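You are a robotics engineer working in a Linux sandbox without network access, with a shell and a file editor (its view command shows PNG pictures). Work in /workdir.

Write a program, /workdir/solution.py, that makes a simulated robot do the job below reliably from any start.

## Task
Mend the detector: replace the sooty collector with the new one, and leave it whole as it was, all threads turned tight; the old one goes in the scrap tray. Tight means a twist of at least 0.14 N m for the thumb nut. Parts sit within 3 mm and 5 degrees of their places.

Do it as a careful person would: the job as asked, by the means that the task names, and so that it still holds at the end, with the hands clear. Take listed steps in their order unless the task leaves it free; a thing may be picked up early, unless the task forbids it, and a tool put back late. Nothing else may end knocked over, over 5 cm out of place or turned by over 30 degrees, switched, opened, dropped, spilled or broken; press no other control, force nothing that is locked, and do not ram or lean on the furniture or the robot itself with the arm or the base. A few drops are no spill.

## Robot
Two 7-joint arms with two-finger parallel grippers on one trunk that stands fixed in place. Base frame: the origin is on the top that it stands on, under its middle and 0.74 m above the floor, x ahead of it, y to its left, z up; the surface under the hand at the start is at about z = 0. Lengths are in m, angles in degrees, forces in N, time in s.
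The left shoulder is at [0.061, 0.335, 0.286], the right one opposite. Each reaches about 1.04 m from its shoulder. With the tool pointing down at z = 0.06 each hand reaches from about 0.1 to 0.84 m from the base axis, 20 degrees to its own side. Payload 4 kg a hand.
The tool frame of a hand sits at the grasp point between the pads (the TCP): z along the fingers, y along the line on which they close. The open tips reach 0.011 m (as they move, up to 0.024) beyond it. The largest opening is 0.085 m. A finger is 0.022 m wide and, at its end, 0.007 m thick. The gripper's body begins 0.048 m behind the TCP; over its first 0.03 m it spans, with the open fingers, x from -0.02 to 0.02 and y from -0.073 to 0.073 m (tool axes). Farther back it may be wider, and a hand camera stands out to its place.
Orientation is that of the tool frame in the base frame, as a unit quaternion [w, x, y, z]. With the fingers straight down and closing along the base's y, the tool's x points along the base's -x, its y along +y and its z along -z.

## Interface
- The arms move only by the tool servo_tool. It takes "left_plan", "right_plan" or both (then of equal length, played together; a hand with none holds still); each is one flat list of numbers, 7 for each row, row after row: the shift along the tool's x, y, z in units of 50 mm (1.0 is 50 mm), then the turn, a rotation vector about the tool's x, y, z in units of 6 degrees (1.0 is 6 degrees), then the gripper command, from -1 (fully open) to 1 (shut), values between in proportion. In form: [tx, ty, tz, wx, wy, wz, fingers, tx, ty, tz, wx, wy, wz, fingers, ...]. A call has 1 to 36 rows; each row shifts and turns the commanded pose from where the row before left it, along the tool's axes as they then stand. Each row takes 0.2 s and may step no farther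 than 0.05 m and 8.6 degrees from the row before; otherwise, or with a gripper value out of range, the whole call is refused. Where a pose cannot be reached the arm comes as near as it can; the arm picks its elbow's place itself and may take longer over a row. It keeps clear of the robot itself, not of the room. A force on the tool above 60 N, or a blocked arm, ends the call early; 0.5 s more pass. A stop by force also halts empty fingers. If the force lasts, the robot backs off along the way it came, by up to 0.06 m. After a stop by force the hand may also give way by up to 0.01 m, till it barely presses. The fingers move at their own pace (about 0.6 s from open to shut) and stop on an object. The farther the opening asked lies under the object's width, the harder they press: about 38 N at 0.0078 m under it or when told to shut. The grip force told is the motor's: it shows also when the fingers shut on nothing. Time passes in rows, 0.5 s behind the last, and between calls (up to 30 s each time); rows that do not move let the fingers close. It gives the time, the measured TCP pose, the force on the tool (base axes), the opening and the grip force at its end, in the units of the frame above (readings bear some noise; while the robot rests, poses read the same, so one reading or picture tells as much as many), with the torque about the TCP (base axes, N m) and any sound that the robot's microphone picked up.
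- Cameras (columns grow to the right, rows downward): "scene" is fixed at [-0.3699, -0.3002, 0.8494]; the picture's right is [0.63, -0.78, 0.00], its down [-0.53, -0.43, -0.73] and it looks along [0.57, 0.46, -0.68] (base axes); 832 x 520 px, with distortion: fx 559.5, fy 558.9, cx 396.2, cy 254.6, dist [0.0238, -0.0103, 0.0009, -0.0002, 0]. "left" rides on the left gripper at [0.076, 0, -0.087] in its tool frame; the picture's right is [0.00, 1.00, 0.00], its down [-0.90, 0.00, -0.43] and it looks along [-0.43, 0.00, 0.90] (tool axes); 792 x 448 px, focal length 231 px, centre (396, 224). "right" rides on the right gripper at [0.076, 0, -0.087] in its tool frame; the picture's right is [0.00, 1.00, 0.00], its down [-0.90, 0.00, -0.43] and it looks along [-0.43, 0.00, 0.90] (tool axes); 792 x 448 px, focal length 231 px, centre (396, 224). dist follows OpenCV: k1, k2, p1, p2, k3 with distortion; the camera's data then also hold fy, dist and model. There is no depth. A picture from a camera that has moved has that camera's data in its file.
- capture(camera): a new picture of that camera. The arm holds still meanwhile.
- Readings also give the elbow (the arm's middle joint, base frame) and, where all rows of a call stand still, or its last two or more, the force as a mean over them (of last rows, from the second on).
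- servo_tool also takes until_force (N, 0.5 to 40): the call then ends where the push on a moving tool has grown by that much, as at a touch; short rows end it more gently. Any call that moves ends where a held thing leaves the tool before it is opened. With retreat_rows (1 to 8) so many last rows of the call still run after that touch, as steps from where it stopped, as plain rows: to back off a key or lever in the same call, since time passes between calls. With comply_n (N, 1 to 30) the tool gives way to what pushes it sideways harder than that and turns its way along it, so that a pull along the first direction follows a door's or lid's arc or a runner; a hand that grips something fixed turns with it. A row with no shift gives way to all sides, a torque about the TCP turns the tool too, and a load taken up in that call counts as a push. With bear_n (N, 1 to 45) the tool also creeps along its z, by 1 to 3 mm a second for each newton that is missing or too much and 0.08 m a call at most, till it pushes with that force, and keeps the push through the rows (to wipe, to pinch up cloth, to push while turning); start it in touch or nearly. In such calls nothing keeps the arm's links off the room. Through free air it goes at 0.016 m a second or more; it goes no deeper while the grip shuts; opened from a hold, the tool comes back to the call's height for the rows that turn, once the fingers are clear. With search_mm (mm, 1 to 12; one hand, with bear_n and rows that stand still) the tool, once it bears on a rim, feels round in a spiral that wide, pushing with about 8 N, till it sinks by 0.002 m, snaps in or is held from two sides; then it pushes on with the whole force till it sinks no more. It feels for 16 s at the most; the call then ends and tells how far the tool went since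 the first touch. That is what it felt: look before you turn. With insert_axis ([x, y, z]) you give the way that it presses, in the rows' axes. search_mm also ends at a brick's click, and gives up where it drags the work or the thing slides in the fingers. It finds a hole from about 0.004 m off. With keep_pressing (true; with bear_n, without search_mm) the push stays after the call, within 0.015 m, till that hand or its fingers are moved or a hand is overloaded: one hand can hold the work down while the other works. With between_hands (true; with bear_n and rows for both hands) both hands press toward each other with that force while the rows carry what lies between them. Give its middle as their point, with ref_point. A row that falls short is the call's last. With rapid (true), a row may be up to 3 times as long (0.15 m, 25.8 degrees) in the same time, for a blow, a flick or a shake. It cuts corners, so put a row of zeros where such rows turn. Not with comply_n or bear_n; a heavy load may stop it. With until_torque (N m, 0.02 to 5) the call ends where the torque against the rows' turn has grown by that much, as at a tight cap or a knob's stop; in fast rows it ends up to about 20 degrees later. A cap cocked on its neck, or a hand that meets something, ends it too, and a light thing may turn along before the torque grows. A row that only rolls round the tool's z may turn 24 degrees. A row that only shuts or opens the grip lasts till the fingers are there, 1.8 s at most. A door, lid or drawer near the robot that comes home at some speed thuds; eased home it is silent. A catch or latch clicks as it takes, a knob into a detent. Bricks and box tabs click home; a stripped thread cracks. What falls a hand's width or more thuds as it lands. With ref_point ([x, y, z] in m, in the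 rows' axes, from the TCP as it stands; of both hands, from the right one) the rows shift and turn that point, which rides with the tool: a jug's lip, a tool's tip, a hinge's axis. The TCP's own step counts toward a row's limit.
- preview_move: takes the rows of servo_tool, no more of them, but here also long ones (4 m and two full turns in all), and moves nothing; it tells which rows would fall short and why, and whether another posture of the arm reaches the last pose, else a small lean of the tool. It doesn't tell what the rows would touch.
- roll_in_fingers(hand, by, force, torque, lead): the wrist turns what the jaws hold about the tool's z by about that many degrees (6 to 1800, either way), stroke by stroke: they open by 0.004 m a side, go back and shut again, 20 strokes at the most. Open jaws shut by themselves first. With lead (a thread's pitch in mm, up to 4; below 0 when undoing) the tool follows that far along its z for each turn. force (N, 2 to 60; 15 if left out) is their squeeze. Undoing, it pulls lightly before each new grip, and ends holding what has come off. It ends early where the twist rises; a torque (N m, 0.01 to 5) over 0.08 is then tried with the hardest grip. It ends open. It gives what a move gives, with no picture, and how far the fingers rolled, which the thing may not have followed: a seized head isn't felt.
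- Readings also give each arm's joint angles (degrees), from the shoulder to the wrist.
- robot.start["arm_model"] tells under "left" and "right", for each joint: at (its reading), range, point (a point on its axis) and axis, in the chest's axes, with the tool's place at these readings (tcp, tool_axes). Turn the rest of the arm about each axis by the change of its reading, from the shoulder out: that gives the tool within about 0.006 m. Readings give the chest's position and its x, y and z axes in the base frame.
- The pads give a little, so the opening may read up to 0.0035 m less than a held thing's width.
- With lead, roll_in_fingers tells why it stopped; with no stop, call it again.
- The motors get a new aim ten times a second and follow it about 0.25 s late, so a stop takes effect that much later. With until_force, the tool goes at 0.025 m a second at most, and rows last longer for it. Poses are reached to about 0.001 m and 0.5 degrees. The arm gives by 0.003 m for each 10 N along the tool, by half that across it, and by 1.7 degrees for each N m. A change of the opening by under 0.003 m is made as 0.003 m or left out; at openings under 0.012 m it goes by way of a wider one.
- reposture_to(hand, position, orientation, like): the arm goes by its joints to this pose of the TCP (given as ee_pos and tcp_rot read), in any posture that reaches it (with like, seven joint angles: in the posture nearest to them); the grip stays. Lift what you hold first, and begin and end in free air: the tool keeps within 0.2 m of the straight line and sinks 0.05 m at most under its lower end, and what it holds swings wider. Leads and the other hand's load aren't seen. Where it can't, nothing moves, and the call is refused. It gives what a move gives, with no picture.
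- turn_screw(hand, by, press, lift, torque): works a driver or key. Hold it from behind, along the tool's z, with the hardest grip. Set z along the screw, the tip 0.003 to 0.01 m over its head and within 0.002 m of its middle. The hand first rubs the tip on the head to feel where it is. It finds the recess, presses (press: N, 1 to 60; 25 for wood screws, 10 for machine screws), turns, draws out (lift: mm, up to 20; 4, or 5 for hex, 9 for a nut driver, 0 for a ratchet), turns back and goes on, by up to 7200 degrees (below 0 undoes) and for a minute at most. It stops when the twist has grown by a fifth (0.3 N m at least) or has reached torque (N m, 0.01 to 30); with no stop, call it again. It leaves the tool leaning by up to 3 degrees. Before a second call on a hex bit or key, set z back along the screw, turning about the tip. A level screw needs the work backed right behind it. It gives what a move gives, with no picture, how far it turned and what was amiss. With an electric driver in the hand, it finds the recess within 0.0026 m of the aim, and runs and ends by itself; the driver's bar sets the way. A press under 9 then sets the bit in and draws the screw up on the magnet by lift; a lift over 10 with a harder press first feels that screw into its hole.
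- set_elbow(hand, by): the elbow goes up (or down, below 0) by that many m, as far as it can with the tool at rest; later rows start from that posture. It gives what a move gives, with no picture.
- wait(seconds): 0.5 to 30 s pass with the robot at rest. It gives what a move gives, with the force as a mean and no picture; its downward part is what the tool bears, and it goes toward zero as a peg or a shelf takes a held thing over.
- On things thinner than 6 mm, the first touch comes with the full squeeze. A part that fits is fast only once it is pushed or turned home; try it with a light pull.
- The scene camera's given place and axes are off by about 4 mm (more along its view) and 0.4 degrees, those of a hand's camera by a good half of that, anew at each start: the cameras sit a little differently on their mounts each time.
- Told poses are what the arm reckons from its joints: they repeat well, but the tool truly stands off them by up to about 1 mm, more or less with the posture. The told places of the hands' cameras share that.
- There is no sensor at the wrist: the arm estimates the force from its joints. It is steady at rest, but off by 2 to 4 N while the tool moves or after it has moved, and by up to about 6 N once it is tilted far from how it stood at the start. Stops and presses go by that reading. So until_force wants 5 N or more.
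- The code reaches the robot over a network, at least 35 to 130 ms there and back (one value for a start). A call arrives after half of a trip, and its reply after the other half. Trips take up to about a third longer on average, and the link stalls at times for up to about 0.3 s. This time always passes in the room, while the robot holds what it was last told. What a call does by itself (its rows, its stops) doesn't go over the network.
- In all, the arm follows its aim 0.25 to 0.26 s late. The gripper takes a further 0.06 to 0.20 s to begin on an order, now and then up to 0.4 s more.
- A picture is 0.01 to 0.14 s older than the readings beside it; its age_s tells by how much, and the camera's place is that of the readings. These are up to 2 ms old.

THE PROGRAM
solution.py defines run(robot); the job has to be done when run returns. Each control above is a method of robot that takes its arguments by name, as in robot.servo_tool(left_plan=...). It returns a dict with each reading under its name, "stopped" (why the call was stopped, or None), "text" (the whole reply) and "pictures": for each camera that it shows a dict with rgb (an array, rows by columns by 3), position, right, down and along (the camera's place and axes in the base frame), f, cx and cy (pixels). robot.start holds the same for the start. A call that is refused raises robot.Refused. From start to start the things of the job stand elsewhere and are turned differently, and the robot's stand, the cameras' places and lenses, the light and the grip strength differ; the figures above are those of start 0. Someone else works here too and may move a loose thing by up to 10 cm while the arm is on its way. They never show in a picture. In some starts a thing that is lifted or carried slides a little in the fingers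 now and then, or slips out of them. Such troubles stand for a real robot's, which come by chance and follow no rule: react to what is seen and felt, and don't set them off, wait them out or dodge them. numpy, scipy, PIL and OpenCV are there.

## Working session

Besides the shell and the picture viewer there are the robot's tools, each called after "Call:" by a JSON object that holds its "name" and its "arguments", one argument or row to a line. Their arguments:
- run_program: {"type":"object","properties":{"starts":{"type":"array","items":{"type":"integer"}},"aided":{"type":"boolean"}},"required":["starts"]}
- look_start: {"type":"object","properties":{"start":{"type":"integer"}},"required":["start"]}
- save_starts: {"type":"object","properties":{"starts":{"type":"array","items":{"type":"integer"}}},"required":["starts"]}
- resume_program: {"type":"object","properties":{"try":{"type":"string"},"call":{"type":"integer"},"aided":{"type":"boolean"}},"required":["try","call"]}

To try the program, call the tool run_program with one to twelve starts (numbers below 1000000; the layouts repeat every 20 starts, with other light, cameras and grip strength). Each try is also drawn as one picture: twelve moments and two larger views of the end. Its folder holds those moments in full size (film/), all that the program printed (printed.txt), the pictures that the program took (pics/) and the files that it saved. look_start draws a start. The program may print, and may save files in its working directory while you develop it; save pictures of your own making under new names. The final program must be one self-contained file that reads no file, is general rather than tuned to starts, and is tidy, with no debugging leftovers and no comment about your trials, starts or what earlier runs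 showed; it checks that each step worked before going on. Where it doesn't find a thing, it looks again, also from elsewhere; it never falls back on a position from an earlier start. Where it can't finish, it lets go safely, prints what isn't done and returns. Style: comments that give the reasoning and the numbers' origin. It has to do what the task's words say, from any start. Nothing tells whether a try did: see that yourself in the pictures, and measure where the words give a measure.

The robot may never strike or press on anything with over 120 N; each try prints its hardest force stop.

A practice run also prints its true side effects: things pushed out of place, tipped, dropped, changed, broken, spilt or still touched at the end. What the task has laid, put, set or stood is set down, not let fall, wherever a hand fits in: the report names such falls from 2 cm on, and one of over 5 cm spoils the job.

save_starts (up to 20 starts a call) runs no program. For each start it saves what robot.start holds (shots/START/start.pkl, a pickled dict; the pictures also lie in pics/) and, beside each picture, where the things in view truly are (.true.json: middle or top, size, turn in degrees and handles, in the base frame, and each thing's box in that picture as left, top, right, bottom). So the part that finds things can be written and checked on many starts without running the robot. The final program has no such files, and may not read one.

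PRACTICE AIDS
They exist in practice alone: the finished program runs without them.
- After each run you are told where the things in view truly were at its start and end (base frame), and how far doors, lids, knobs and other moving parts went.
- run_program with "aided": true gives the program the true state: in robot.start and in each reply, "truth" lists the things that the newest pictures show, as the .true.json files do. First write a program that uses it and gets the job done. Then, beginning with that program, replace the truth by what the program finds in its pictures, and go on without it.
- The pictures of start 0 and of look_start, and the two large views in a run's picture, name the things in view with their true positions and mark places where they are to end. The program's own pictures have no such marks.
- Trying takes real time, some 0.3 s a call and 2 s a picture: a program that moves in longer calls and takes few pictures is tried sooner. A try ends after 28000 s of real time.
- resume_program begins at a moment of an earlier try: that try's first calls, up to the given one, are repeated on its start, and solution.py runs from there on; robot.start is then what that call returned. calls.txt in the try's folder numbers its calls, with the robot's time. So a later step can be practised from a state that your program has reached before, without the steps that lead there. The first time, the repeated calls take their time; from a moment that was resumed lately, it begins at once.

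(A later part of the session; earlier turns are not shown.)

Call:
{"name": "run_program", "arguments": {
  "starts": [456,450,470,476,461,452,454,457,458,462,466,479],
  "aided": true
}}

```text
start 456: the program ran to its end; ended at 1477 s after 1610 calls; force stops 0; side effects: none; picture: runs/064_start456/film.png
truly, at the start (base frame, m): new collector middle [0.158, -0.009, 0.022], turned 64.0 degrees; detector chimney middle [0.138, 0.185, 0.083], turned -90.0 degrees; clamp plate middle [0.138, 0.185, 0.085], turned -90.0 degrees; thumb nut middle [0.138, 0.235, 0.097], turned -90.0 degrees; scrap tray top [0.118, -0.115, 0.004], turned -90.0 degrees; leaflet middle [0.359, 0.214, 0.133], turned -101.0 degrees; scrap tray middle [0.118, -0.115, 0.013], turned -90.0 degrees
truly, at the end (base frame, m): detector chimney middle [0.138, 0.186, 0.083], turned -90.0 degrees; clamp plate middle [0.139, 0.186, 0.085], turned 90.0 degrees; thumb nut middle [0.138, 0.235, 0.097], turned 105.0 degrees; thumb nut middle [0.138, 0.135, 0.097], turned -71.0 degrees; sooty collector middle [0.117, -0.092, 0.026], turned -150.0 degrees; scrap tray top [0.118, -0.115, 0.004], turned -90.0 degrees; scrap tray middle [0.118, -0.115, 0.013], turned -90.0 degrees; leaflet middle [0.364, 0.215, 0.133], turned -100.0 degrees
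The collector is replaced, both nuts are tight and the old collector is in the tray.

start 450: the program ran to its end; ended at 348 s after 160 calls; force stops 0; side effects: fid nut1 on the floor; picture: runs/064_start450/film.png
truly, at the start (base frame, m): new collector middle [0.045, -0.105, 0.022], turned 128.0 degrees; detector chimney middle [0.138, 0.185, 0.083], turned -90.0 degrees; clamp plate middle [0.138, 0.185, 0.085], turned -90.0 degrees; thumb nut middle [0.138, 0.235, 0.097], turned -90.0 degrees; thumb nut middle [0.138, 0.135, 0.097], turned -90.0 degrees; scrap tray top [0.181, -0.021, 0.004], turned -95.0 degrees; leaflet middle [0.42, 0.073, 0.133], turned -87.0 degrees; scrap tray middle [0.181, -0.021, 0.013], turned -95.0 degrees
truly, at the end (base frame, m): new collector middle [0.045, -0.105, 0.022], turned 128.0 degrees; detector chimney middle [0.138, 0.185, 0.083], turned -90.0 degrees; clamp plate middle [0.138, 0.185, 0.085], turned -90.0 degrees; thumb nut middle [0.138, 0.235, 0.097], turned -90.0 degrees; scrap tray top [0.181, -0.021, 0.004], turned -95.0 degrees; scrap tray middle [0.181, -0.021, 0.013], turned -95.0 degrees
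Stopped while taking off the first nut: could not find the first thumb nut.
Not done: taking off the first nut; taking off the second nut; taking off the clamp plate; taking off the chimney; taking off the insulator ring; scrapping the sooty collector; fitting the new collector; fitting the insulator ring; fitting the chimney; fitting the clamp plate; screwing on the first nut; screwing on the second nut; tightening the first nut; checking the scrap tray.

start 470: the program ran to its end; ended at 1333 s after 885 calls; force stops 0; side effects: none; picture: runs/064_start470/film.png
truly, at the start (base frame, m): new collector middle [0.045, -0.105, 0.022], turned 128.0 degrees; detector chimney middle [0.138, 0.185, 0.083], turned -90.0 degrees; clamp plate middle [0.138, 0.185, 0.085], turned -90.0 degrees; thumb nut middle [0.138, 0.235, 0.097], turned -90.0 degrees; thumb nut middle [0.138, 0.135, 0.097], turned -90.0 degrees; scrap tray top [0.181, -0.021, 0.004], turned -95.0 degrees; leaflet middle [0.42, 0.073, 0.133], turned -87.0 degrees; scrap tray middle [0.181, -0.021, 0.013], turned -95.0 degrees
truly, at the end (base frame, m): detector chimney middle [0.138, 0.186, 0.083], turned -90.0 degrees; clamp plate middle [0.138, 0.186, 0.085], turned -91.0 degrees; thumb nut middle [0.138, 0.235, 0.097], turned -123.0 degrees; thumb nut middle [0.138, 0.135, 0.097], turned 3.0 degrees; sooty collector middle [0.181, -0.021, 0.026], turned -90.0 degrees; scrap tray top [0.181, -0.021, 0.004], turned -95.0 degrees; scrap tray middle [0.181, -0.021, 0.013], turned -95.0 degrees; leaflet middle [0.42, 0.073, 0.133], turned -87.0 degrees
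The collector is replaced, both nuts are tight and the old collector is in the tray.

start 476: the program ran to its end; ended at 1354 s after 869 calls; force stops 0; side effects: none; picture: runs/064_start476/film.png
truly, at the start (base frame, m): new collector middle [0.158, -0.009, 0.022], turned 64.0 degrees; detector chimney middle [0.138, 0.185, 0.083], turned -90.0 degrees; clamp plate middle [0.138, 0.185, 0.085], turned -90.0 degrees; thumb nut middle [0.138, 0.235, 0.097], turned -90.0 degrees; thumb nut middle [0.138, 0.135, 0.097], turned -90.0 degrees; scrap tray top [0.118, -0.115, 0.004], turned -90.0 degrees; leaflet middle [0.359, 0.214, 0.133], turned -101.0 degrees
truly, at the end (base frame, m): detector chimney middle [0.138, 0.186, 0.083], turned -90.0 degrees; clamp plate middle [0.138, 0.186, 0.085], turned -91.0 degrees; thumb nut middle [0.138, 0.235, 0.097], turned -115.0 degrees; thumb nut middle [0.138, 0.135, 0.097], turned -63.0 degrees; sooty collector middle [0.117, -0.09, 0.026], turned -179.0 degrees; scrap tray top [0.118, -0.115, 0.004], turned -90.0 degrees; scrap tray middle [0.118, -0.115, 0.013], turned -90.0 degrees; leaflet middle [0.359, 0.214, 0.133], turned -101.0 degrees
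The collector is replaced, both nuts are tight and the old collector is in the tray.

start 461: the program ran to its end; ended at 1279 s after 791 calls; force stops 0; side effects: none; picture: runs/064_start461/film.png
truly, at the start (base frame, m): new collector middle [0.115, 0.117, 0.022], turned -140.0 degrees; detector chimney middle [0.038, 0.135, 0.083], turned -90.0 degrees; clamp plate middle [0.038, 0.135, 0.085], turned -90.0 degrees; thumb nut middle [0.038, 0.185, 0.097], turned -90.0 degrees; thumb nut middle [0.038, 0.085, 0.097], turned -90.0 degrees; scrap tray top [0.018, -0.165, 0.004], turned -90.0 degrees; leaflet middle [0.309, 0.256, 0.133], turned -93.0 degrees
truly, at the end (base frame, m): detector chimney middle [0.039, 0.136, 0.083], turned -90.0 degrees; clamp plate middle [0.039, 0.136, 0.085], turned -90.0 degrees; thumb nut middle [0.038, 0.185, 0.097], turned -10.0 degrees; thumb nut middle [0.038, 0.085, 0.097], turned -74.0 degrees; sooty collector middle [0.021, -0.186, 0.026], turned 0.0 degrees; scrap tray top [0.018, -0.165, 0.004], turned -90.0 degrees; scrap tray middle [0.018, -0.165, 0.013], turned -90.0 degrees
The collector is replaced, both nuts are tight and the old collector is in the tray.

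start 452: the program ran to its end; ended at 1083 s after 596 calls; force stops 0; side effects: none; picture: runs/064_start452/film.png
truly, at the start (base frame, m): new collector middle [0.066, 0.241, 0.022], turned -53.0 degrees; detector chimney middle [0.138, 0.135, 0.083], turned -90.0 degrees; clamp plate middle [0.138, 0.135, 0.085], turned -90.0 degrees; thumb nut middle [0.138, 0.185, 0.097], turned -90.0 degrees; thumb nut middle [0.138, 0.085, 0.097], turned -90.0 degrees; scrap tray top [0.174, -0.056, 0.004], turned 145.0 degrees; leaflet middle [0.464, 0.118, 0.133], turned -101.0 degrees; scrap tray middle [0.174, -0.056, 0.013], turned 145.0 degrees
truly, at the end (base frame, m): detector chimney middle [0.138, 0.136, 0.083], turned -90.0 degrees; clamp plate middle [0.138, 0.136, 0.085], turned -90.0 degrees; thumb nut middle [0.138, 0.185, 0.097], turned -46.0 degrees; thumb nut middle [0.138, 0.085, 0.097], turned -23.0 degrees; sooty collector middle [0.174, -0.057, 0.026], turned -91.0 degrees; scrap tray top [0.174, -0.056, 0.004], turned 145.0 degrees; scrap tray middle [0.174, -0.056, 0.013], turned 145.0 degrees; leaflet middle [0.464, 0.118, 0.133], turned -101.0 degrees
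The collector is replaced, both nuts are tight and the old collector is in the tray.

start 454: the program ran to its end; ended at 1044 s after 578 calls; force stops 0; side effects: none; picture: runs/064_start454/film.png
truly, at the start (base frame, m): new collector middle [0.174, 0.26, 0.022], turned 28.0 degrees; detector chimney middle [0.138, 0.135, 0.083], turned -90.0 degrees; clamp plate middle [0.138, 0.135, 0.085], turned -90.0 degrees; thumb nut middle [0.138, 0.185, 0.097], turned -90.0 degrees; thumb nut middle [0.138, 0.085, 0.097], turned -90.0 degrees; scrap tray top [0.118, -0.165, 0.004], turned -90.0 degrees; leaflet middle [0.343, 0.192, 0.133], turned -91.0 degrees
truly, at the end (base frame, m): detector chimney middle [0.138, 0.136, 0.083], turned -90.0 degrees; clamp plate middle [0.138, 0.136, 0.085], turned -91.0 degrees; thumb nut middle [0.138, 0.185, 0.097], turned -68.0 degrees; thumb nut middle [0.138, 0.085, 0.097], turned -37.0 degrees; sooty collector middle [0.121, -0.136, 0.026], turned -89.0 degrees; scrap tray top [0.118, -0.165, 0.004], turned -90.0 degrees; scrap tray middle [0.118, -0.165, 0.013], turned -90.0 degrees; leaflet middle [0.343, 0.192, 0.133], turned -91.0 degrees
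The collector is replaced, both nuts are tight and the old collector is in the tray.

start 457: the program ran to its end; ended at 1792 s after 1023 calls; force stops 0; side effects: none; picture: runs/064_start457/film.png
truly, at the start (base frame, m): new collector middle [0.261, 0.187, 0.022], turned -62.0 degrees; detector chimney middle [0.138, 0.135, 0.083], turned -90.0 degrees; clamp plate middle [0.138, 0.135, 0.085], turned -90.0 degrees; thumb nut middle [0.138, 0.185, 0.097], turned -90.0 degrees; thumb nut middle [0.138, 0.085, 0.097], turned -90.0 degrees; sooty collector middle [0.138, 0.135, 0.07], turned -90.0 degrees; scrap tray top [0.192, -0.032, 0.004], turned -84.0 degrees; leaflet middle [0.456, 0.194, 0.133], turned -104.0 degrees; scrap tray middle [0.192, -0.032, 0.013], turned -84.0 degrees
truly, at the end (base frame, m): new collector middle [0.138, 0.136, 0.07], turned -71.0 degrees; detector chimney middle [0.138, 0.136, 0.083], turned -56.0 degrees; clamp plate middle [0.138, 0.136, 0.085], turned -50.0 degrees; thumb nut middle [0.015, 0.201, 0.007], turned -43.0 degrees; thumb nut middle [0.047, 0.136, 0.007], turned 24.0 degrees; sooty collector middle [0.177, -0.032, 0.015], turned 22.0 degrees; scrap tray top [0.171, -0.032, 0.004], turned -104.0 degrees; leaflet middle [0.456, 0.194, 0.133], turned -104.0 degrees; scrap tray middle [0.171, -0.032, 0.013], turned -104.0 degrees
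Stopped while fitting the clamp plate: the clamp plate lies where the hand can't get at it.
Not done: fitting the clamp plate; screwing on the first nut; screwing on the second nut; tightening the first nut; checking the scrap tray.

start 458: the program ran to its end; ended at 1003 s after 568 calls; force stops 0; side effects: none; picture: runs/064_start458/film.png
truly, at the start (base frame, m): detector chimney middle [0.138, 0.135, 0.083], turned -90.0 degrees; clamp plate middle [0.138, 0.135, 0.085], turned -90.0 degrees; thumb nut middle [0.138, 0.185, 0.097], turned -90.0 degrees; thumb nut middle [0.138, 0.085, 0.097], turned -90.0 degrees; scrap tray top [0.118, -0.165, 0.004], turned -90.0 degrees; leaflet middle [0.426, 0.1, 0.133], turned -84.0 degrees; scrap tray middle [0.118, -0.165, 0.013], turned -90.0 degrees
truly, at the end (base frame, m): detector chimney middle [0.138, 0.136, 0.083], turned -90.0 degrees; clamp plate middle [0.138, 0.136, 0.085], turned -91.0 degrees; thumb nut middle [0.138, 0.185, 0.097], turned -74.0 degrees; thumb nut middle [0.138, 0.085, 0.097], turned -43.0 degrees; sooty collector middle [0.116, -0.138, 0.026], turned -89.0 degrees; scrap tray top [0.118, -0.165, 0.004], turned -90.0 degrees; scrap tray middle [0.118, -0.165, 0.013], turned -90.0 degrees; leaflet middle [0.426, 0.1, 0.133], turned -84.0 degrees
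The collector is replaced, both nuts are tight and the old collector is in the tray.

start 462: the program ran to its end; ended at 1237 s after 700 calls; force stops 0; side effects: none; picture: runs/064_start462/film.png
truly, at the start (base frame, m): new collector middle [0.182, -0.018, 0.022], turned 170.0 degrees; detector chimney middle [0.138, 0.135, 0.083], turned -90.0 degrees; clamp plate middle [0.138, 0.135, 0.085], turned -90.0 degrees; thumb nut middle [0.138, 0.185, 0.097], turned -90.0 degrees; thumb nut middle [0.138, 0.085, 0.097], turned -90.0 degrees; scrap tray top [0.118, -0.165, 0.004], turned -90.0 degrees; leaflet middle [0.337, 0.163, 0.133], turned -86.0 degrees
truly, at the end (base frame, m): new collector middle [0.138, 0.135, 0.07], turned 170.0 degrees; detector chimney middle [0.138, 0.136, 0.083], turned -90.0 degrees; clamp plate middle [0.138, 0.136, 0.085], turned -91.0 degrees; thumb nut middle [0.138, 0.185, 0.097], turned -54.0 degrees; thumb nut middle [0.138, 0.085, 0.097], turned -55.0 degrees; sooty collector middle [0.118, -0.137, 0.026], turned -89.0 degrees; scrap tray top [0.118, -0.165, 0.004], turned -90.0 degrees; scrap tray middle [0.118, -0.165, 0.013], turned -90.0 degrees; leaflet middle [0.337, 0.163, 0.133], turned -86.0 degrees
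The collector is replaced, both nuts are tight and the old collector is in the tray.

start 466: the program ran to its end; ended at 1255 s after 718 calls; force stops 0; side effects: none; picture: runs/064_start466/film.png
truly, at the start (base frame, m): detector chimney middle [0.138, 0.135, 0.083], turned -90.0 degrees; clamp plate middle [0.138, 0.135, 0.085], turned -90.0 degrees; thumb nut middle [0.138, 0.185, 0.097], turned -90.0 degrees; thumb nut middle [0.138, 0.085, 0.097], turned -90.0 degrees; scrap tray top [0.118, -0.165, 0.004], turned -90.0 degrees; leaflet middle [0.304, 0.086, 0.133], turned -86.0 degrees
truly, at the end (base frame, m): detector chimney middle [0.138, 0.136, 0.083], turned -90.0 degrees; clamp plate middle [0.138, 0.136, 0.085], turned 89.0 degrees; thumb nut middle [0.138, 0.185, 0.097], turned -49.0 degrees; thumb nut middle [0.138, 0.085, 0.097], turned -60.0 degrees; sooty collector middle [0.118, -0.136, 0.026], turned -104.0 degrees; scrap tray top [0.118, -0.165, 0.004], turned -90.0 degrees; scrap tray middle [0.118, -0.165, 0.013], turned -90.0 degrees; leaflet middle [0.304, 0.086, 0.133], turned -86.0 degrees
The collector is replaced, both nuts are tight and the old collector is in the tray.

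start 479: the program ran to its end; ended at 1121 s after 659 calls; force stops 0; side effects: none; picture: runs/064_start479/film.png
truly, at the start (base frame, m): new collector middle [0.148, 0.03, 0.022], turned 59.0 degrees; detector chimney middle [0.062, -0.135, 0.083], turned 90.0 degrees; clamp plate middle [0.062, -0.135, 0.085], turned 90.0 degrees; thumb nut middle [0.062, -0.185, 0.097], turned 90.0 degrees; thumb nut middle [0.062, -0.085, 0.097], turned 90.0 degrees; sooty collector middle [0.062, -0.135, 0.07], turned 90.0 degrees; scrap tray top [0.082, 0.165, 0.004], turned 90.0 degrees
truly, at the end (base frame, m): new collector middle [0.062, -0.136, 0.07], turned 60.0 degrees; detector chimney middle [0.062, -0.136, 0.083], turned 90.0 degrees; clamp plate middle [0.062, -0.136, 0.085], turned 90.0 degrees; thumb nut middle [0.062, -0.185, 0.097], turned 141.0 degrees; thumb nut middle [0.062, -0.085, 0.097], turned 123.0 degrees; sooty collector middle [0.081, 0.138, 0.026], turned 30.0 degrees; scrap tray top [0.082, 0.165, 0.004], turned 90.0 degrees; scrap tray middle [0.082, 0.165, 0.013], turned 90.0 degrees; leaflet middle [-0.239, -0.089, 0.133], turned 93.0 degrees
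The collector is replaced, both nuts are tight and the old collector is in the tray.
```

```bash
cd /workdir; ls; ls tries 2>/dev/null | tail -15; cat dev/sum.sh; cat /tmp/show.sh
```

```text
__pycache__
build.sh
dev
pics
runs
shots
solution.py
src
src_old
start0
#!/bin/bash
# sum.sh RUN : searches, replies, low elbows
for d in /workdir/runs/$1_start*; do f=$d/log.txt; echo "$(basename $d): $(grep '> search' $f | tail -n +2 | awk '{printf "%s:%s_%s ", $1,$5,$6}') | low $(grep 'LOW elbow' $f | tail -1 | awk '{print $1,$5,$6,$7}') raised $(grep -c 'ELBOW raised' $f) | fitFalse $(grep -c 'fit_on -> False' $f) | sweeps $(grep 'sweep ->' $f | awk '{printf "%d ",$NF}')"; grep "reply" $f | grep -v "torque\|twist" | cut -c1-150 | head -6; done
show () 
{ 
    awk -v a=$2 -v b=$3 '{ if ($1+0>0) n=$1+0; if (n>=a && n<=b) print }' runs/$1/log.txt | grep -v "= locate\|> take\|= fit\|= feel\|= leads -> ()" | cut -c1-${W:-150}
}
```

```bash
cd /workdir; cat src/g_job.py
```

```text
# ------------------------------------------------------------------------------------------------
# The job.
# ------------------------------------------------------------------------------------------------

SURVEY = np.array([0.18, 0.0, 0.33, 0.0, 0.0])   # sees the table between the arms, from over the leaflet
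LOOKOUTS = [(0.2, 0.0)] + [(x, side * y) for x, y in ((0.2, 0.16), (0.08, 0.12), (0.34, 0.16), (0.28, 0.38))
                           for side in (1, -1)]
DETOURS = ((0.06, 0), (0, 0.05), (0, -0.05), (0.13, 0), (0.2, 0))     # to get round the post or an arm's foot
HOVER = 0.05             # above a grasp: the tips clear the part, and the camera sees it from near
WEAK, STRONG = 0.26, 0.42     # scores of a single picture: clutter often has the first, seldom the second
SEEN = 0.34              # the score from near that is good enough to go by
THREAD = 2200.0          # degrees from tight to off: a good six turns
TIGHT = 0.3              # N m; twice the 0.14 asked for, as the wrist's estimate errs by up to 0.15
EASE = 150.0             # degrees by which one nut alone tips the plate; it is backed off so far till the other is on
NUT_GAP = NUT.width + 0.009     # the opening with which the fingers go back for another stroke


class Job:
    def __init__(self, robot):
        self.robot = robot
        # The arm that starts over the middle of the table does the work.
        self.side, self.idle = sorted(("left", "right"), key=lambda side: abs(robot.start[side + "_ee_pos"][1]))
        self.hand = Hand(robot, self.side)
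        self.bench = self.load = self.came_from = None
        self.bumps = 0

    # -- Getting about -----------------------------------------------------------------------------

    def clearance(self, *without):
        return Clearance(self.bench, (*without, self.load and self.load.part))

    def moving_points(self):
        """The hand and its load, which may slide down till its top is at the fingertips."""
        points = hand_points(self.hand.opening)
        return np.vstack([points, self.load.points(slide=self.load.part.kind.reach)]) if self.load else points

    def route(self, goal, clearance, beyond):
        """Corners of a way to the goal: up, level (if need be with a bend) and down again, no
        higher than it takes to pass everything by 0.01. The arm must also reach the poses `beyond`."""
        hand, points = self.hand, self.moving_points()
        middle = (hand.pose + goal) / 2
        detours = [[]] + [[middle + [x, y, 0, 0, 0]] for x, y in DETOURS]
        # Next to either end the way can't be roomier than that end is.
        ends = min(clearance.of(points, hand.pose), clearance.of(points, goal), 0.01)
        low, asked = max(hand.pose[2], goal[2]), 0
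        heights = np.arange(low, max(low, SURVEY[2]) + 0.04, 0.02)
        # High up only the robot itself is near, and of that it keeps clear by its own model as well.
        for z, margin in [(z, 0.01) for z in heights] + [(z, 0.002) for z in heights if z > 0.2]:
            for detour in detours:
                corners = [raised(pose, z) for pose in (hand.pose, *detour, goal)]
                level = [p for a, b in zip(corners, corners[1:]) for p in between(a, b, 0.012, 8.0)]
                # Nor may it lead the wrist close by the shoulder.
                nearest = min(hand.stretch(corners[0]), hand.stretch(corners[-1]), 0.29) - 0.005
                if all(clearance.of(points, p) >= (margin if 1 < i < len(level) - 2 else min(ends, margin))
                       and hand.stretch(p) > nearest for i, p in enumerate(level)):
                    if hand.can_follow([*corners, goal, *beyond]):
                        return [*corners, goal]
                    asked += 1
                    overhead = [raised(p, SURVEY[2]) for p in corners]
                    if asked == 4 or (asked == 1 and not hand.can_follow([*overhead, goal, *beyond])):
                        return None
        return None

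    def approach(self, options, lift, without=(), sequel=lambda pose: []):
        """Go to `lift` above the best of the options and return it; None if there is no way to any.
        `sequel` gives the poses that the arm has to reach after one, or None if that is a dead end."""
        hand, near, way = self.hand, self.clearance(*without), self.clearance()
        load = self.load.points() if self.load else np.empty((0, 3))
        ranked, ruled_out, tries = [], np.empty((0, 5)), 0
        for option in options:
            pose = option.pose
            if hand.may_reach(pose):
                points = np.vstack([hand_points(option.gap or hand.opening), load])
                low, high = (near.of(points, raised(pose, pose[2] + dz)) for dz in (0.002, lift))
                # The fingers feel their way down, so for a cornered part they may try without a margin.
                if high > 0 and (low > 0 or low == 0 and option.rough):
                    effort = hand.strain(pose) + abs(pose[3] - hand.pose[3]) / (200 if self.load else 400)
                    ranked.append((option.cost + Clearance.COSTS[min(low, high)] + effort, option))
        for _, option in sorted(ranked, key=itemgetter(0)):
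            pose = option.pose
            # What is next to a pose that failed will hardly do better.
            if tries < 60 and not (np.abs(ruled_out - pose) < (0.015, 0.015, 0.015, 14, 10)).all(axis=1).any():
                ruled_out = np.vstack([ruled_out, pose])
                later = sequel(pose)
                if later is not None:
                    tries += 1
                    # A pose from which the hand couldn't rise again, as under the other arm, is a trap.
                    beyond = [pose, raised(pose, max(pose[2], 0.18)), *later]
                    if self.travel(self.route(raised(pose, pose[2] + lift), way, beyond)):
                        return option
        return self.approach(options, lift, without, sequel) if tries and self.leave_corner() else None

    def travel(self, corners):
        """Follow a route, if there is one; True if the hand got to its end."""
        if not corners:
            return False
        self.came_from = self.hand.pose
        try:
            self.hand.move(*corners)
        except Failure:
            # The elbow isn't on the map. Other ways are tried, but not at any price.
            self.bumps += 1
            if self.bumps > 3:
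                raise
            return False
        return self.hand.is_over(corners[-1])

    def find_headroom(self):
        """If the hand can't rise where it is, under the other arm's shoulder or with the wrist wound up,
        unwind it, move it aside or take it back to where it came from. True if it moved."""
        hand = self.hand
        if hand.can_follow([raised(hand.pose, SURVEY[2])]):
            return False
        goals = [hand.pose - [0, 0, 0, np.copysign(angle, hand.wrist_turn(hand.pose)), 0] for angle in (45, 90)]
        goals += [hand.pose + np.r_[far * heading(way), 0, 0] for far in (0.03, 0.06) for way in range(0, 360, 45)]
        goals += [] if self.came_from is None else [raised(self.came_from, hand.pose[2])]
        clearance = self.clearance()
        for goal in goals:
            if clearance.of(self.moving_points(), goal) > 0:
                corners = self.route(goal, clearance, [raised(goal, SURVEY[2])])
                if corners:
                    hand.move(*corners)
                    return True
        return False

    def leave_corner(self):
        """Get out over the middle of the table. True if it moved; it does so only once between two goals."""
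        if self.came_from is None:
            return False
        hand, moved, self.came_from = self.hand, self.find_headroom(), None
        for turned in (0, -45, 45):
            corners = self.route(np.array([*LOOKOUTS[0], 0.2, hand.pose[3] + turned, 0.0]), self.clearance(), [])
            if corners:
                hand.move(*corners[:-1])
                return True
        return moved

    def unflip(self):
        """Leaning may leave the wrist bent the other way, where its joints soon reach their ends.
        It is turned back where the hand, which may sink by 0.05 and tilt, still clears the leaflet."""
        hand = self.hand
        if hand.joints[5] * hand.easy_joints[5] < 0:
            poses = [np.array([*LOOKOUTS[0], 0.42, yaw, 0.0]) for yaw in yaws(0, 45)]
            if self.approach([Option(abs(hand.wrist_turn(pose)) / 30, pose) for pose in poses], 0.0):
                hand.regain_posture()

    def look_at(self, point, distance, count=1, part=None):
        """Pictures of a point from different sides, with the TCP at this distance or as near as there
        is room; if they are to show a part, from sides on which nothing is in the way."""
        poses, costs = [], []
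        for farther, pitch, yaw in product((0, 0.03, 0.06, 0.1), (0, -15, 15, -30, 30), yaws(0, 30)):
            # The point is kept 0.025 to the camera's side of the fingers, so that they don't hide it.
            poses.append(np.r_[point - turn(yaw, 180 + pitch) @ (0.025, 0, distance + farther), yaw, pitch])
            costs.append(20 * farther + abs(pitch) / 20)
        costs = np.add(costs, 6 * self.bench.concealed(part, poses) if part else 0)
        options, views = [Option(*entry) for entry in zip(costs, poses)], []
        while len(views) < count and self.approach(options, 0.0):
            options = [option for option in options if abs(wrap(option.pose[3] - self.hand.pose[3])) > 80]
            views.append(self.hand.look())
        return views

    # -- Finding things ----------------------------------------------------------------------------

    def fold_idle_arm(self):
        """Swing the idle arm to its side, with the upper arm leaning outward instead of over the table."""
        outward = 1 if self.idle == "left" else -1
        with suppress(self.robot.Refused):      # where it stands it only leaves the other less room
            self.robot.reposture_to(hand=self.idle, position=[0.25, 0.68 * outward, 0.42], orientation=[0, 0, 1, 0],
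                                    like=[-105, 36, -90, 75, 37, 104, -155])

    def find_detector(self):
        """Look over the table for the blue plate; returns the picture."""
        hand, patch = self.hand, Patch((0.15, 0), 0.45, 0.003)
        for shift in ((0, 0), (0.1, 0), (0, 0.1), (0, -0.1)):
            corners = [raised(hand.pose, max(hand.pose[2], SURVEY[2])), SURVEY + [*shift, 0, 0, 0]]
            if hand.can_follow(corners):
                hand.move(*corners)
                view = hand.look()
                # A whole plate scores about 0.6, as the nuts and the chimney cover the rest.
                blue = tinted(view, patch, PLATE.seat + PLATE.height, "brass", -1)
                score, centre, yaw = find_rectangle(blue, patch, PLATE.size)
                if score > 0.45:
                    self.bench = Bench(centre, yaw)
                    return view
        raise Failure("could not find the detector")

    def find_tray(self, views):
        """Look for the red tray, first in the given pictures, then from other places."""
        patch = Patch((0.15, 0), 0.45, 0.003)
        for lookout in (None, *LOOKOUTS):
            for view in self.look_at(np.r_[lookout, 0], 0.28) if lookout else views:
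                # Whole it scores over 0.9, half hidden by the fingers about 0.7.
                score, centre, yaw = find_rectangle(tinted(view, patch, TRAY_RIM, "red", 1), patch, TRAY_SIZE)
                if score > 0.62:
                    self.bench.tray = (centre, yaw)
                    return
        raise Failure("could not find the scrap tray")

    def measure_detector(self):
        """Calibrate the camera on the detector and put its parts on the map; returns the pictures."""
        hand, bench, views = self.hand, self.bench, []
        for height in (0.16, 0.18):
            # Four yaws over 225 degrees, about the middle of the wrist's range.
            here = np.array([*bench.centre, height, hand.pose[3], 0.0])
            middle = here[3] - hand.wrist_turn(here)
            for turned in np.copysign(1, here[3] - middle) * np.array([140.0, 65.0, -10.0, -85.0]):
                if self.approach([Option(abs(d) / 20 + dz * 50, np.r_[here[:2], height + dz, middle + turned + d, 0])
                                  for d in (0, -20, 20, -40, 40) for dz in (0, 0.02, 0.04)], 0.0):
                    views.append(hand.look())
            if len(views) >= 3:
                (first, second, _), agree = calibrate(views, bench.centre, bench.yaw)
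                if agree > 0.55:
                    bench.centre = (first + second) / 2
                    bench.yaw = float(np.degrees(np.arctan2(*(second - first)[::-1])))
                    bench.find_pipes(views)
                    return views
        raise Failure("could not make out the nuts and the chimney")

    def survey(self):
        self.fold_idle_arm()
        top = self.find_detector()
        bench = self.bench
        kinds = {"first thumb nut": NUT, "second thumb nut": NUT, "clamp plate": PLATE, "chimney": CHIMNEY,
                 "insulator ring": RING, "sooty collector": SOOTY}
        bench.parts = [Part(kind, name, np.zeros(5)) for name, kind in kinds.items()]
        *self.nuts, self.plate, self.chimney, self.ring, self.old = bench.parts

        def draw_map():
            for part, point in zip(bench.parts, bench.studs + [bench.centre] * 4):
                self.seat(part, point)
            self.find_tray([top])
            bench.map_table(top)

        draw_map()
        views = self.measure_detector()
        draw_map()          # again, now with the camera's true mount
        self.new = Part(COLLECTOR, "new collector", np.array([*LOOKOUTS[0], 0.0, 0.0, 0.0]), seated=False)
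        self.search(self.new, [top, *views])
        bench.parts.append(self.new)
        bench.map_table(top)

    def seat(self, part, point):
        part.place, part.seated = np.array([*point[:2], part.kind.seat, self.bench.yaw, 0.0]), True

    def sight(self, part, views, spots):
        """Update a part's place from near pictures; False if it is on none of these spots."""
        if not views or not len(spots):
            return False
        score, place, kind = max(locate(views, part.kind, spots, guess=part.place[3:]), key=itemgetter(0))
        if score < SEEN:
            return False
        if place[4] % 180 == 0:
            place[3] = part.place[3] + wrap(place[3] - part.place[3], 180) * (kind.length > 0)
        if place[4] == 0:
            fitted, agree = fit(views[-1:], kind, place)
            place = fitted if agree > 0.3 else place
        part.kind, part.place = kind, place
        return True

    def leads(self, part, views):
        """The (score, place) at which each of these pictures, taken alone, seems to show the part."""
        found = []
        for view in views:
            spots = self.bench.worth_matching(part, view)
< truncated lines 266-534 >
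...       raise Failure(f"found no place to set down the {load.part.name}")
        self.set_down(option.pose)

    def still_held(self):
        """Whether a load that was reported gone has only shifted between the fingers. Down on the stack
        they would close on what it was threaded on, so there they let go in any case."""
        hand, part = self.hand, self.load.part
        part.place, tips = self.load.place(hand.pose), hand.pose[:3] + TIPS * hand.axes[:, 2]
        if tips[2] < self.bench.height_under(part, tips):
            self.back_off(part.kind)
        elif not hand.grips():
            self.load = None
        return self.load is not None

    def carry(self, part, deliver=None, pitch=0.0):
        """Take a part and hand it to `deliver`, or else stand it on the table. If it gets lost it is
        searched for; if it can't be delivered the way it is held, it is set down and taken afresh."""
        for _ in range(12):
            try:
                if not self.load:
                    self.take(part, pitch)
                upright = self.load.tilt == 0
                if deliver and deliver():
                    return
                self.park(pitch)
                if upright and not deliver:
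                    return
            except Cornered:
                if part.seated:
                    raise
                self.drag(part)
                self.search(part)
            except Lost:
                if self.load and self.still_held():
                    self.load.exact = False
                else:
                    self.search(part)
        raise Failure(f"could not keep hold of the {part.name}")

    # -- The scrap tray ----------------------------------------------------------------------------

    def tray_options(self, load, gap):
        centre, yaw = self.bench.tray
        spots = [(x, y) for x in (-0.025, 0, 0.025) for y in (-0.012, 0, 0.012)]
        return [Option(20 * np.hypot(*spot), load.pose((*(centre + turn(yaw)[:2, :2] @ spot), TRAY_FLOOR), turned), gap)
                for spot in spots for turned in yaws(0, 30)]

    def pitch_for_tray(self):
        """The least lean of the fingers on the old collector at which the arm can reach the tray."""
        clearance, points = self.clearance(), hand_points(gap_for(SOOTY))
        for pitch in sorted(LEANS, key=abs):
            foot = -hold(SOOTY, 0.0, pitch, 0.0)[0] @ turn(0, 180 + pitch)
            poses = [option.pose for option in self.tray_options(Load(self.old, foot, 0.0, pitch), 0.0)]
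            good = [self.hand.may_reach(p) and clearance.of(points, raised(p, p[2] + 0.01)) >= 0.007 for p in poses]
            if sum(good) >= 6:
                return pitch
        raise Failure("the scrap tray is out of reach")

    def set_in_tray(self):
        for _ in range(4):
            before = self.bench.tray[0]
            option = self.approach(self.tray_options(self.load, self.hand.opening + 2 * PLAY), 0.07)
            if not option:
                return False
            self.find_tray([self.hand.look()])
            if apart(self.bench.tray[0], before) < 0.01:
                self.set_down(option.pose)
                return True
        return False

    def scrapped(self):
        """Look whether the old collector is in the tray."""
        views = self.look_at(self.old.spot, 0.16, part=self.old)
        self.find_tray(views)
        if not self.sight(self.old, views, Patch(self.old.spot, 0.02, 0.001).spots(TRAY_FLOOR)):
            self.search(self.old)
        return self.bench.patch.lookup(self.bench.in_tray(), self.old.spot)

    def scrap(self):
        """See to it that the old collector is in the tray."""
        for _ in range(4):
            if not self.old.seated and self.scrapped():
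                return
            self.carry(self.old, self.set_in_tray, self.pitch_for_tray())
        raise Failure("the sooty collector does not stay in the tray")

    # -- Fitting -----------------------------------------------------------------------------------

    def load_stray(self, lowest):
        """How far the load shows from where it is taken to be in the fingers."""
        view = self.hand.look()
        return stray(view, self.load.part.kind, self.load.place(self.hand.pose), lowest)

    def load_is_down(self):
        """Whether the load has come down with the hand, rather than been pushed up in the fingers."""
        if self.load.part is self.ring:
            # Its top then lies in the hand's shadow, but the collector's bright tip shows above it.
            return stray(self.hand.look(), COLLECTOR, self.new.place, 0) < 0.003
        return self.load_stray(0) < 0.002

    def fit_on(self, spot, turned):
        """Lower the load onto a spot of the detector, with the hand at one of these (cost, yaw).
        False if it won't go down or has slid in the fingers; the hand is then above it again."""
        hand, load, bench, kind = self.hand, self.load, self.bench, self.load.part.kind
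        if not load.exact:
            return False
        entry = bench.height_under(load.part, spot)
        lift = kind.reach + 0.004
        options = [Option(cost, load.pose(raised(spot, entry + 0.004), yaw), gap_for(kind)) for cost, yaw in turned]
        option = self.approach(options, lift, [p for p in bench.parts if p.seated])
        if not option:
            raise Failure(f"found no clear way to the detector with the {load.part.name}")
        pose = load.pose(spot, option.pose[3])
        for _ in range(3):
            if self.load_stray(kind.reach) > 0.0015:
                break
            # The joints stick by up to 1 mm, so the aim is corrected twice on the way down.
            for height in (0.004, 0.0):
                hand.move(raised(pose, option.pose[2] + height))
            # A chamfer that guides the part feels like a touch at first, but gives way to twice that.
            for force in (TOUCH + 1, 2 * TOUCH + 2):
                if hand.pose[2] - pose[2] > 0.0015:
                    hand.feel(pose[2] - 0.005, force, step=0.0025, over=pose)
            if hand.pose[2] - pose[2] > 0.0015:
                hand.play([hand.row()] * 2, bear_n=8, search_mm=4)
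            if abs(hand.pose[2] - pose[2]) < 0.0025 and apart(hand.pose, pose) < 0.003 and self.load_is_down():
                return True
            hand.feel(option.pose[2] + lift, force=25, step=0.005)
            hand.move(raised(pose, option.pose[2] + lift))
        return False

    def stack(self, part):
        """Put a part on the detector's axis, if it can be done turned the way it was."""

        def deliver():
            first = part.seat_yaw - self.load.yaw
            turned = [(3 * (abs(wrap(yaw - first)) > 1), yaw) for yaw in yaws(first, 180 if part.kind is PLATE else 15)]
            if not self.fit_on(np.r_[self.bench.centre, part.kind.seat], turned):
                return False
            self.back_off(part.kind)
            self.seat(part, self.bench.centre)
            return True

        self.carry(part, deliver)

    # -- The thumb nuts ----------------------------------------------------------------------------

    def nut_height(self, turned):
        """The TCP's height for the deepest hold on a nut that is so many degrees off tight."""
        return np.interp(turned, (0, THREAD), (NUT.seat, NUT_LOOSE)) + NUT.height - NUT.reach + TIPS

    def widest_turn(self, stud):
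        """The widest turn, up to 188 degrees, that the hand can go and make on a stud: its pose on a
        tight nut at the end from which it tightens, and the angle."""
        hand, points = self.hand, hand_points(gap_for(NUT))
        clearance = self.clearance(*[p for p in self.bench.parts if p.seated])
        pose = np.array([*stud[:2], self.nut_height(0), hand.pose[3], 0.0])
        step = STROKE / 2
        poses = [np.r_[pose[:3], pose[3] - hand.wrist_turn(pose) - step * i, 0] for i in range(-13, 14)]
        free = [hand.may_reach(p) and clearance.of(points, p) >= 0.002 for p in poses]
        for count in (16, 12, 8, 6, 4, 2):
            for first in sorted(range(len(poses) - count), key=lambda i: abs(i + count / 2 - 13)):
                start, end = poses[first], poses[first + count]
                way = [raised(hand.pose, 0.25), raised(start, 0.25), start, end, raised(end, 0.25)]
                if all(free[first:first + count + 1]) and hand.can_follow(way):
                    return start, step * count
        return None, 0.0

    def sweep(self, stud):
        """The same, if need be starting from the middle of the table, where the hand can turn freely."""
        self.find_headroom()
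        pose, angle = self.widest_turn(stud)
        if angle < 60 and self.leave_corner():
            pose, angle = self.widest_turn(stud)
        if not angle:
            raise Failure("there is no room to turn a thumb nut")
        return pose, angle

    def unscrew(self, nut):
        """Turn a nut off its stud. A light pull before each new grip tells when it is free, so a
        loose nut is never let go; ends holding it."""
        hand = self.hand
        pose, angle = self.sweep(nut.place)
        pose[3] -= angle
        self.reach_for(nut, lambda _: [Option(0.0, pose, gap_for(NUT))])
        for turned in np.arange(angle, 2 * THREAD, angle):
            hand.twist(-angle)
            if hand.stopped:
                raise Failure(f"the {nut.name} would not turn: {hand.stopped}")
            # A nut that still holds may only make the arm give, by 0.003 for 10 N, without a stop.
            if not hand.feel(pose[2] + 0.006, force=8) and hand.pose[2] > pose[2] + 0.0035:
                self.load = Load(nut, max(pose[2] - NUT_LOOSE, TIPS) * UP, 0.0, 0.0)
                return
            pose[2] = self.nut_height(turned + angle)
            hand.wind_back(pose, NUT_GAP)
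        raise Failure(f"the {nut.name} does not come off")

    def turn_nut(self, pose, angle, degrees):
        """Turn the nut between the fingers by so much, in strokes within a sweep, whatever it takes."""
        count = int(np.ceil(abs(degrees) / angle))
        for _ in range(count):
            self.hand.wind_back(pose - [0, 0, 0, angle * (degrees < 0), 0], NUT_GAP)
            self.hand.twist(degrees / count)

    def tighten(self, nut, pose, angle, ease=0.0):
        """Run the nut between the fingers down till it is tight, and then `ease` degrees back.
        Returns whether it is down on the plate."""
        hand, turned, firm = self.hand, 0.0, 0
        # Side loads can feign a rise of the twist, so it has to come early in three strokes running.
        while firm < 3 and turned < 1.5 * THREAD:
            if turned:
                hand.wind_back(pose, NUT_GAP)
            stroke = hand.twist(angle, until_torque=TIGHT)
            turned += max(stroke, 5)
            firm = firm + 1 if hand.stopped and stroke < 70 else 0
        # One more turn leaves no doubt: the pads slip on the knurl well before the thread would suffer.
        self.turn_nut(pose, angle, 360)
        self.turn_nut(pose, angle, -ease)
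        hand.wind_back(pose, NUT_GAP)
        seen = stray(hand.look(), NUT, nut.place, 0.002) < 0.002      # off its thread it would stray by 0.004
        self.back_off(NUT)
        return seen or self.feels_down()

    def feels_down(self):
        """Whether the shut fingertips meet the nut below them at the height of a tight one."""
        hand, above, top = self.hand, self.hand.pose, NUT.seat + NUT.height + TIPS
        hand.set_opening(0.0)
        hand.move(raised(above, top + 0.012))
        down = hand.feel(top - 0.004) and abs(hand.pose[2] - top) < 0.003      # a loose one stands 0.006 higher
        hand.move(above)
        return down

    def screw_on(self, nut, stud, ease=0.0):
        def deliver():
            pose, angle = self.sweep(stud)
            if not self.fit_on(np.r_[stud, NUT_LOOSE], [(0, pose[3])]):
                return False
            self.load = None
            self.seat(nut, stud)
            if not self.tighten(nut, pose, angle, ease):
                raise Lost      # it has missed its thread or jammed on it, so it has to come off again
            return True

        self.carry(nut, deliver)

    def retighten(self, nut):
        self.unflip()
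        pose, angle = self.sweep(nut.place)
        self.reach_for(nut, lambda _: [Option(0.0, pose, gap_for(NUT))])
        if not self.tighten(nut, pose, angle):
            raise Failure(f"the {nut.name} does not come down on the plate")

    # -- From start to end -------------------------------------------------------------------------

    def steps(self):
        return [
            ("finding the parts", self.survey),
            ("taking off the first nut", lambda: self.carry(self.nuts[0])),
            ("taking off the second nut", lambda: self.carry(self.nuts[1])),
            ("taking off the clamp plate", lambda: self.carry(self.plate)),
            ("taking off the chimney", lambda: self.carry(self.chimney)),
            ("taking off the insulator ring", lambda: self.carry(self.ring)),
            ("scrapping the sooty collector", self.scrap),
            ("fitting the new collector", lambda: self.stack(self.new)),
            ("fitting the insulator ring", lambda: self.stack(self.ring)),
            ("fitting the chimney", lambda: self.stack(self.chimney)),
            ("fitting the clamp plate", lambda: self.stack(self.plate)),
            ("screwing on the first nut", lambda: self.screw_on(self.nuts[0], self.bench.studs[0], EASE)),
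            ("screwing on the second nut", lambda: self.screw_on(self.nuts[1], self.bench.studs[1])),
            ("tightening the first nut", lambda: self.retighten(self.nuts[0])),
            ("checking the scrap tray", self.scrap),
        ]

    def withdraw(self):
        """Set down whatever is still in the fingers, on free table or else right below, and rise clear."""
        hand = self.hand
        for put_down in (self.park, lambda: self.set_down(raised(hand.pose, 0.02))):
            if self.load:
                with suppress(Failure, Lost, self.robot.Refused):
                    put_down()
                self.load = self.load if hand.holding else None
        with suppress(Failure, self.robot.Refused):
            hand.set_opening(hand.opening + 2 * PLAY)
            hand.feel(max(hand.pose[2], 0.25), force=20, step=0.02)


def run(robot):
    job = Job(robot)
    steps = job.steps()
    for number, (name, step) in enumerate(steps):
        try:
            step()
        except Exception as reason:      # whatever went wrong, the hand must still let go safely
            print(f"Stopped while {name}: {str(reason) or 'a part went missing'}.")
            print("Not done:", "; ".join(later for later, _ in steps[number:]) + ".")
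            break
    else:
        print("The collector is replaced, both nuts are tight and the old collector is in the tray.")
    job.withdraw()
```

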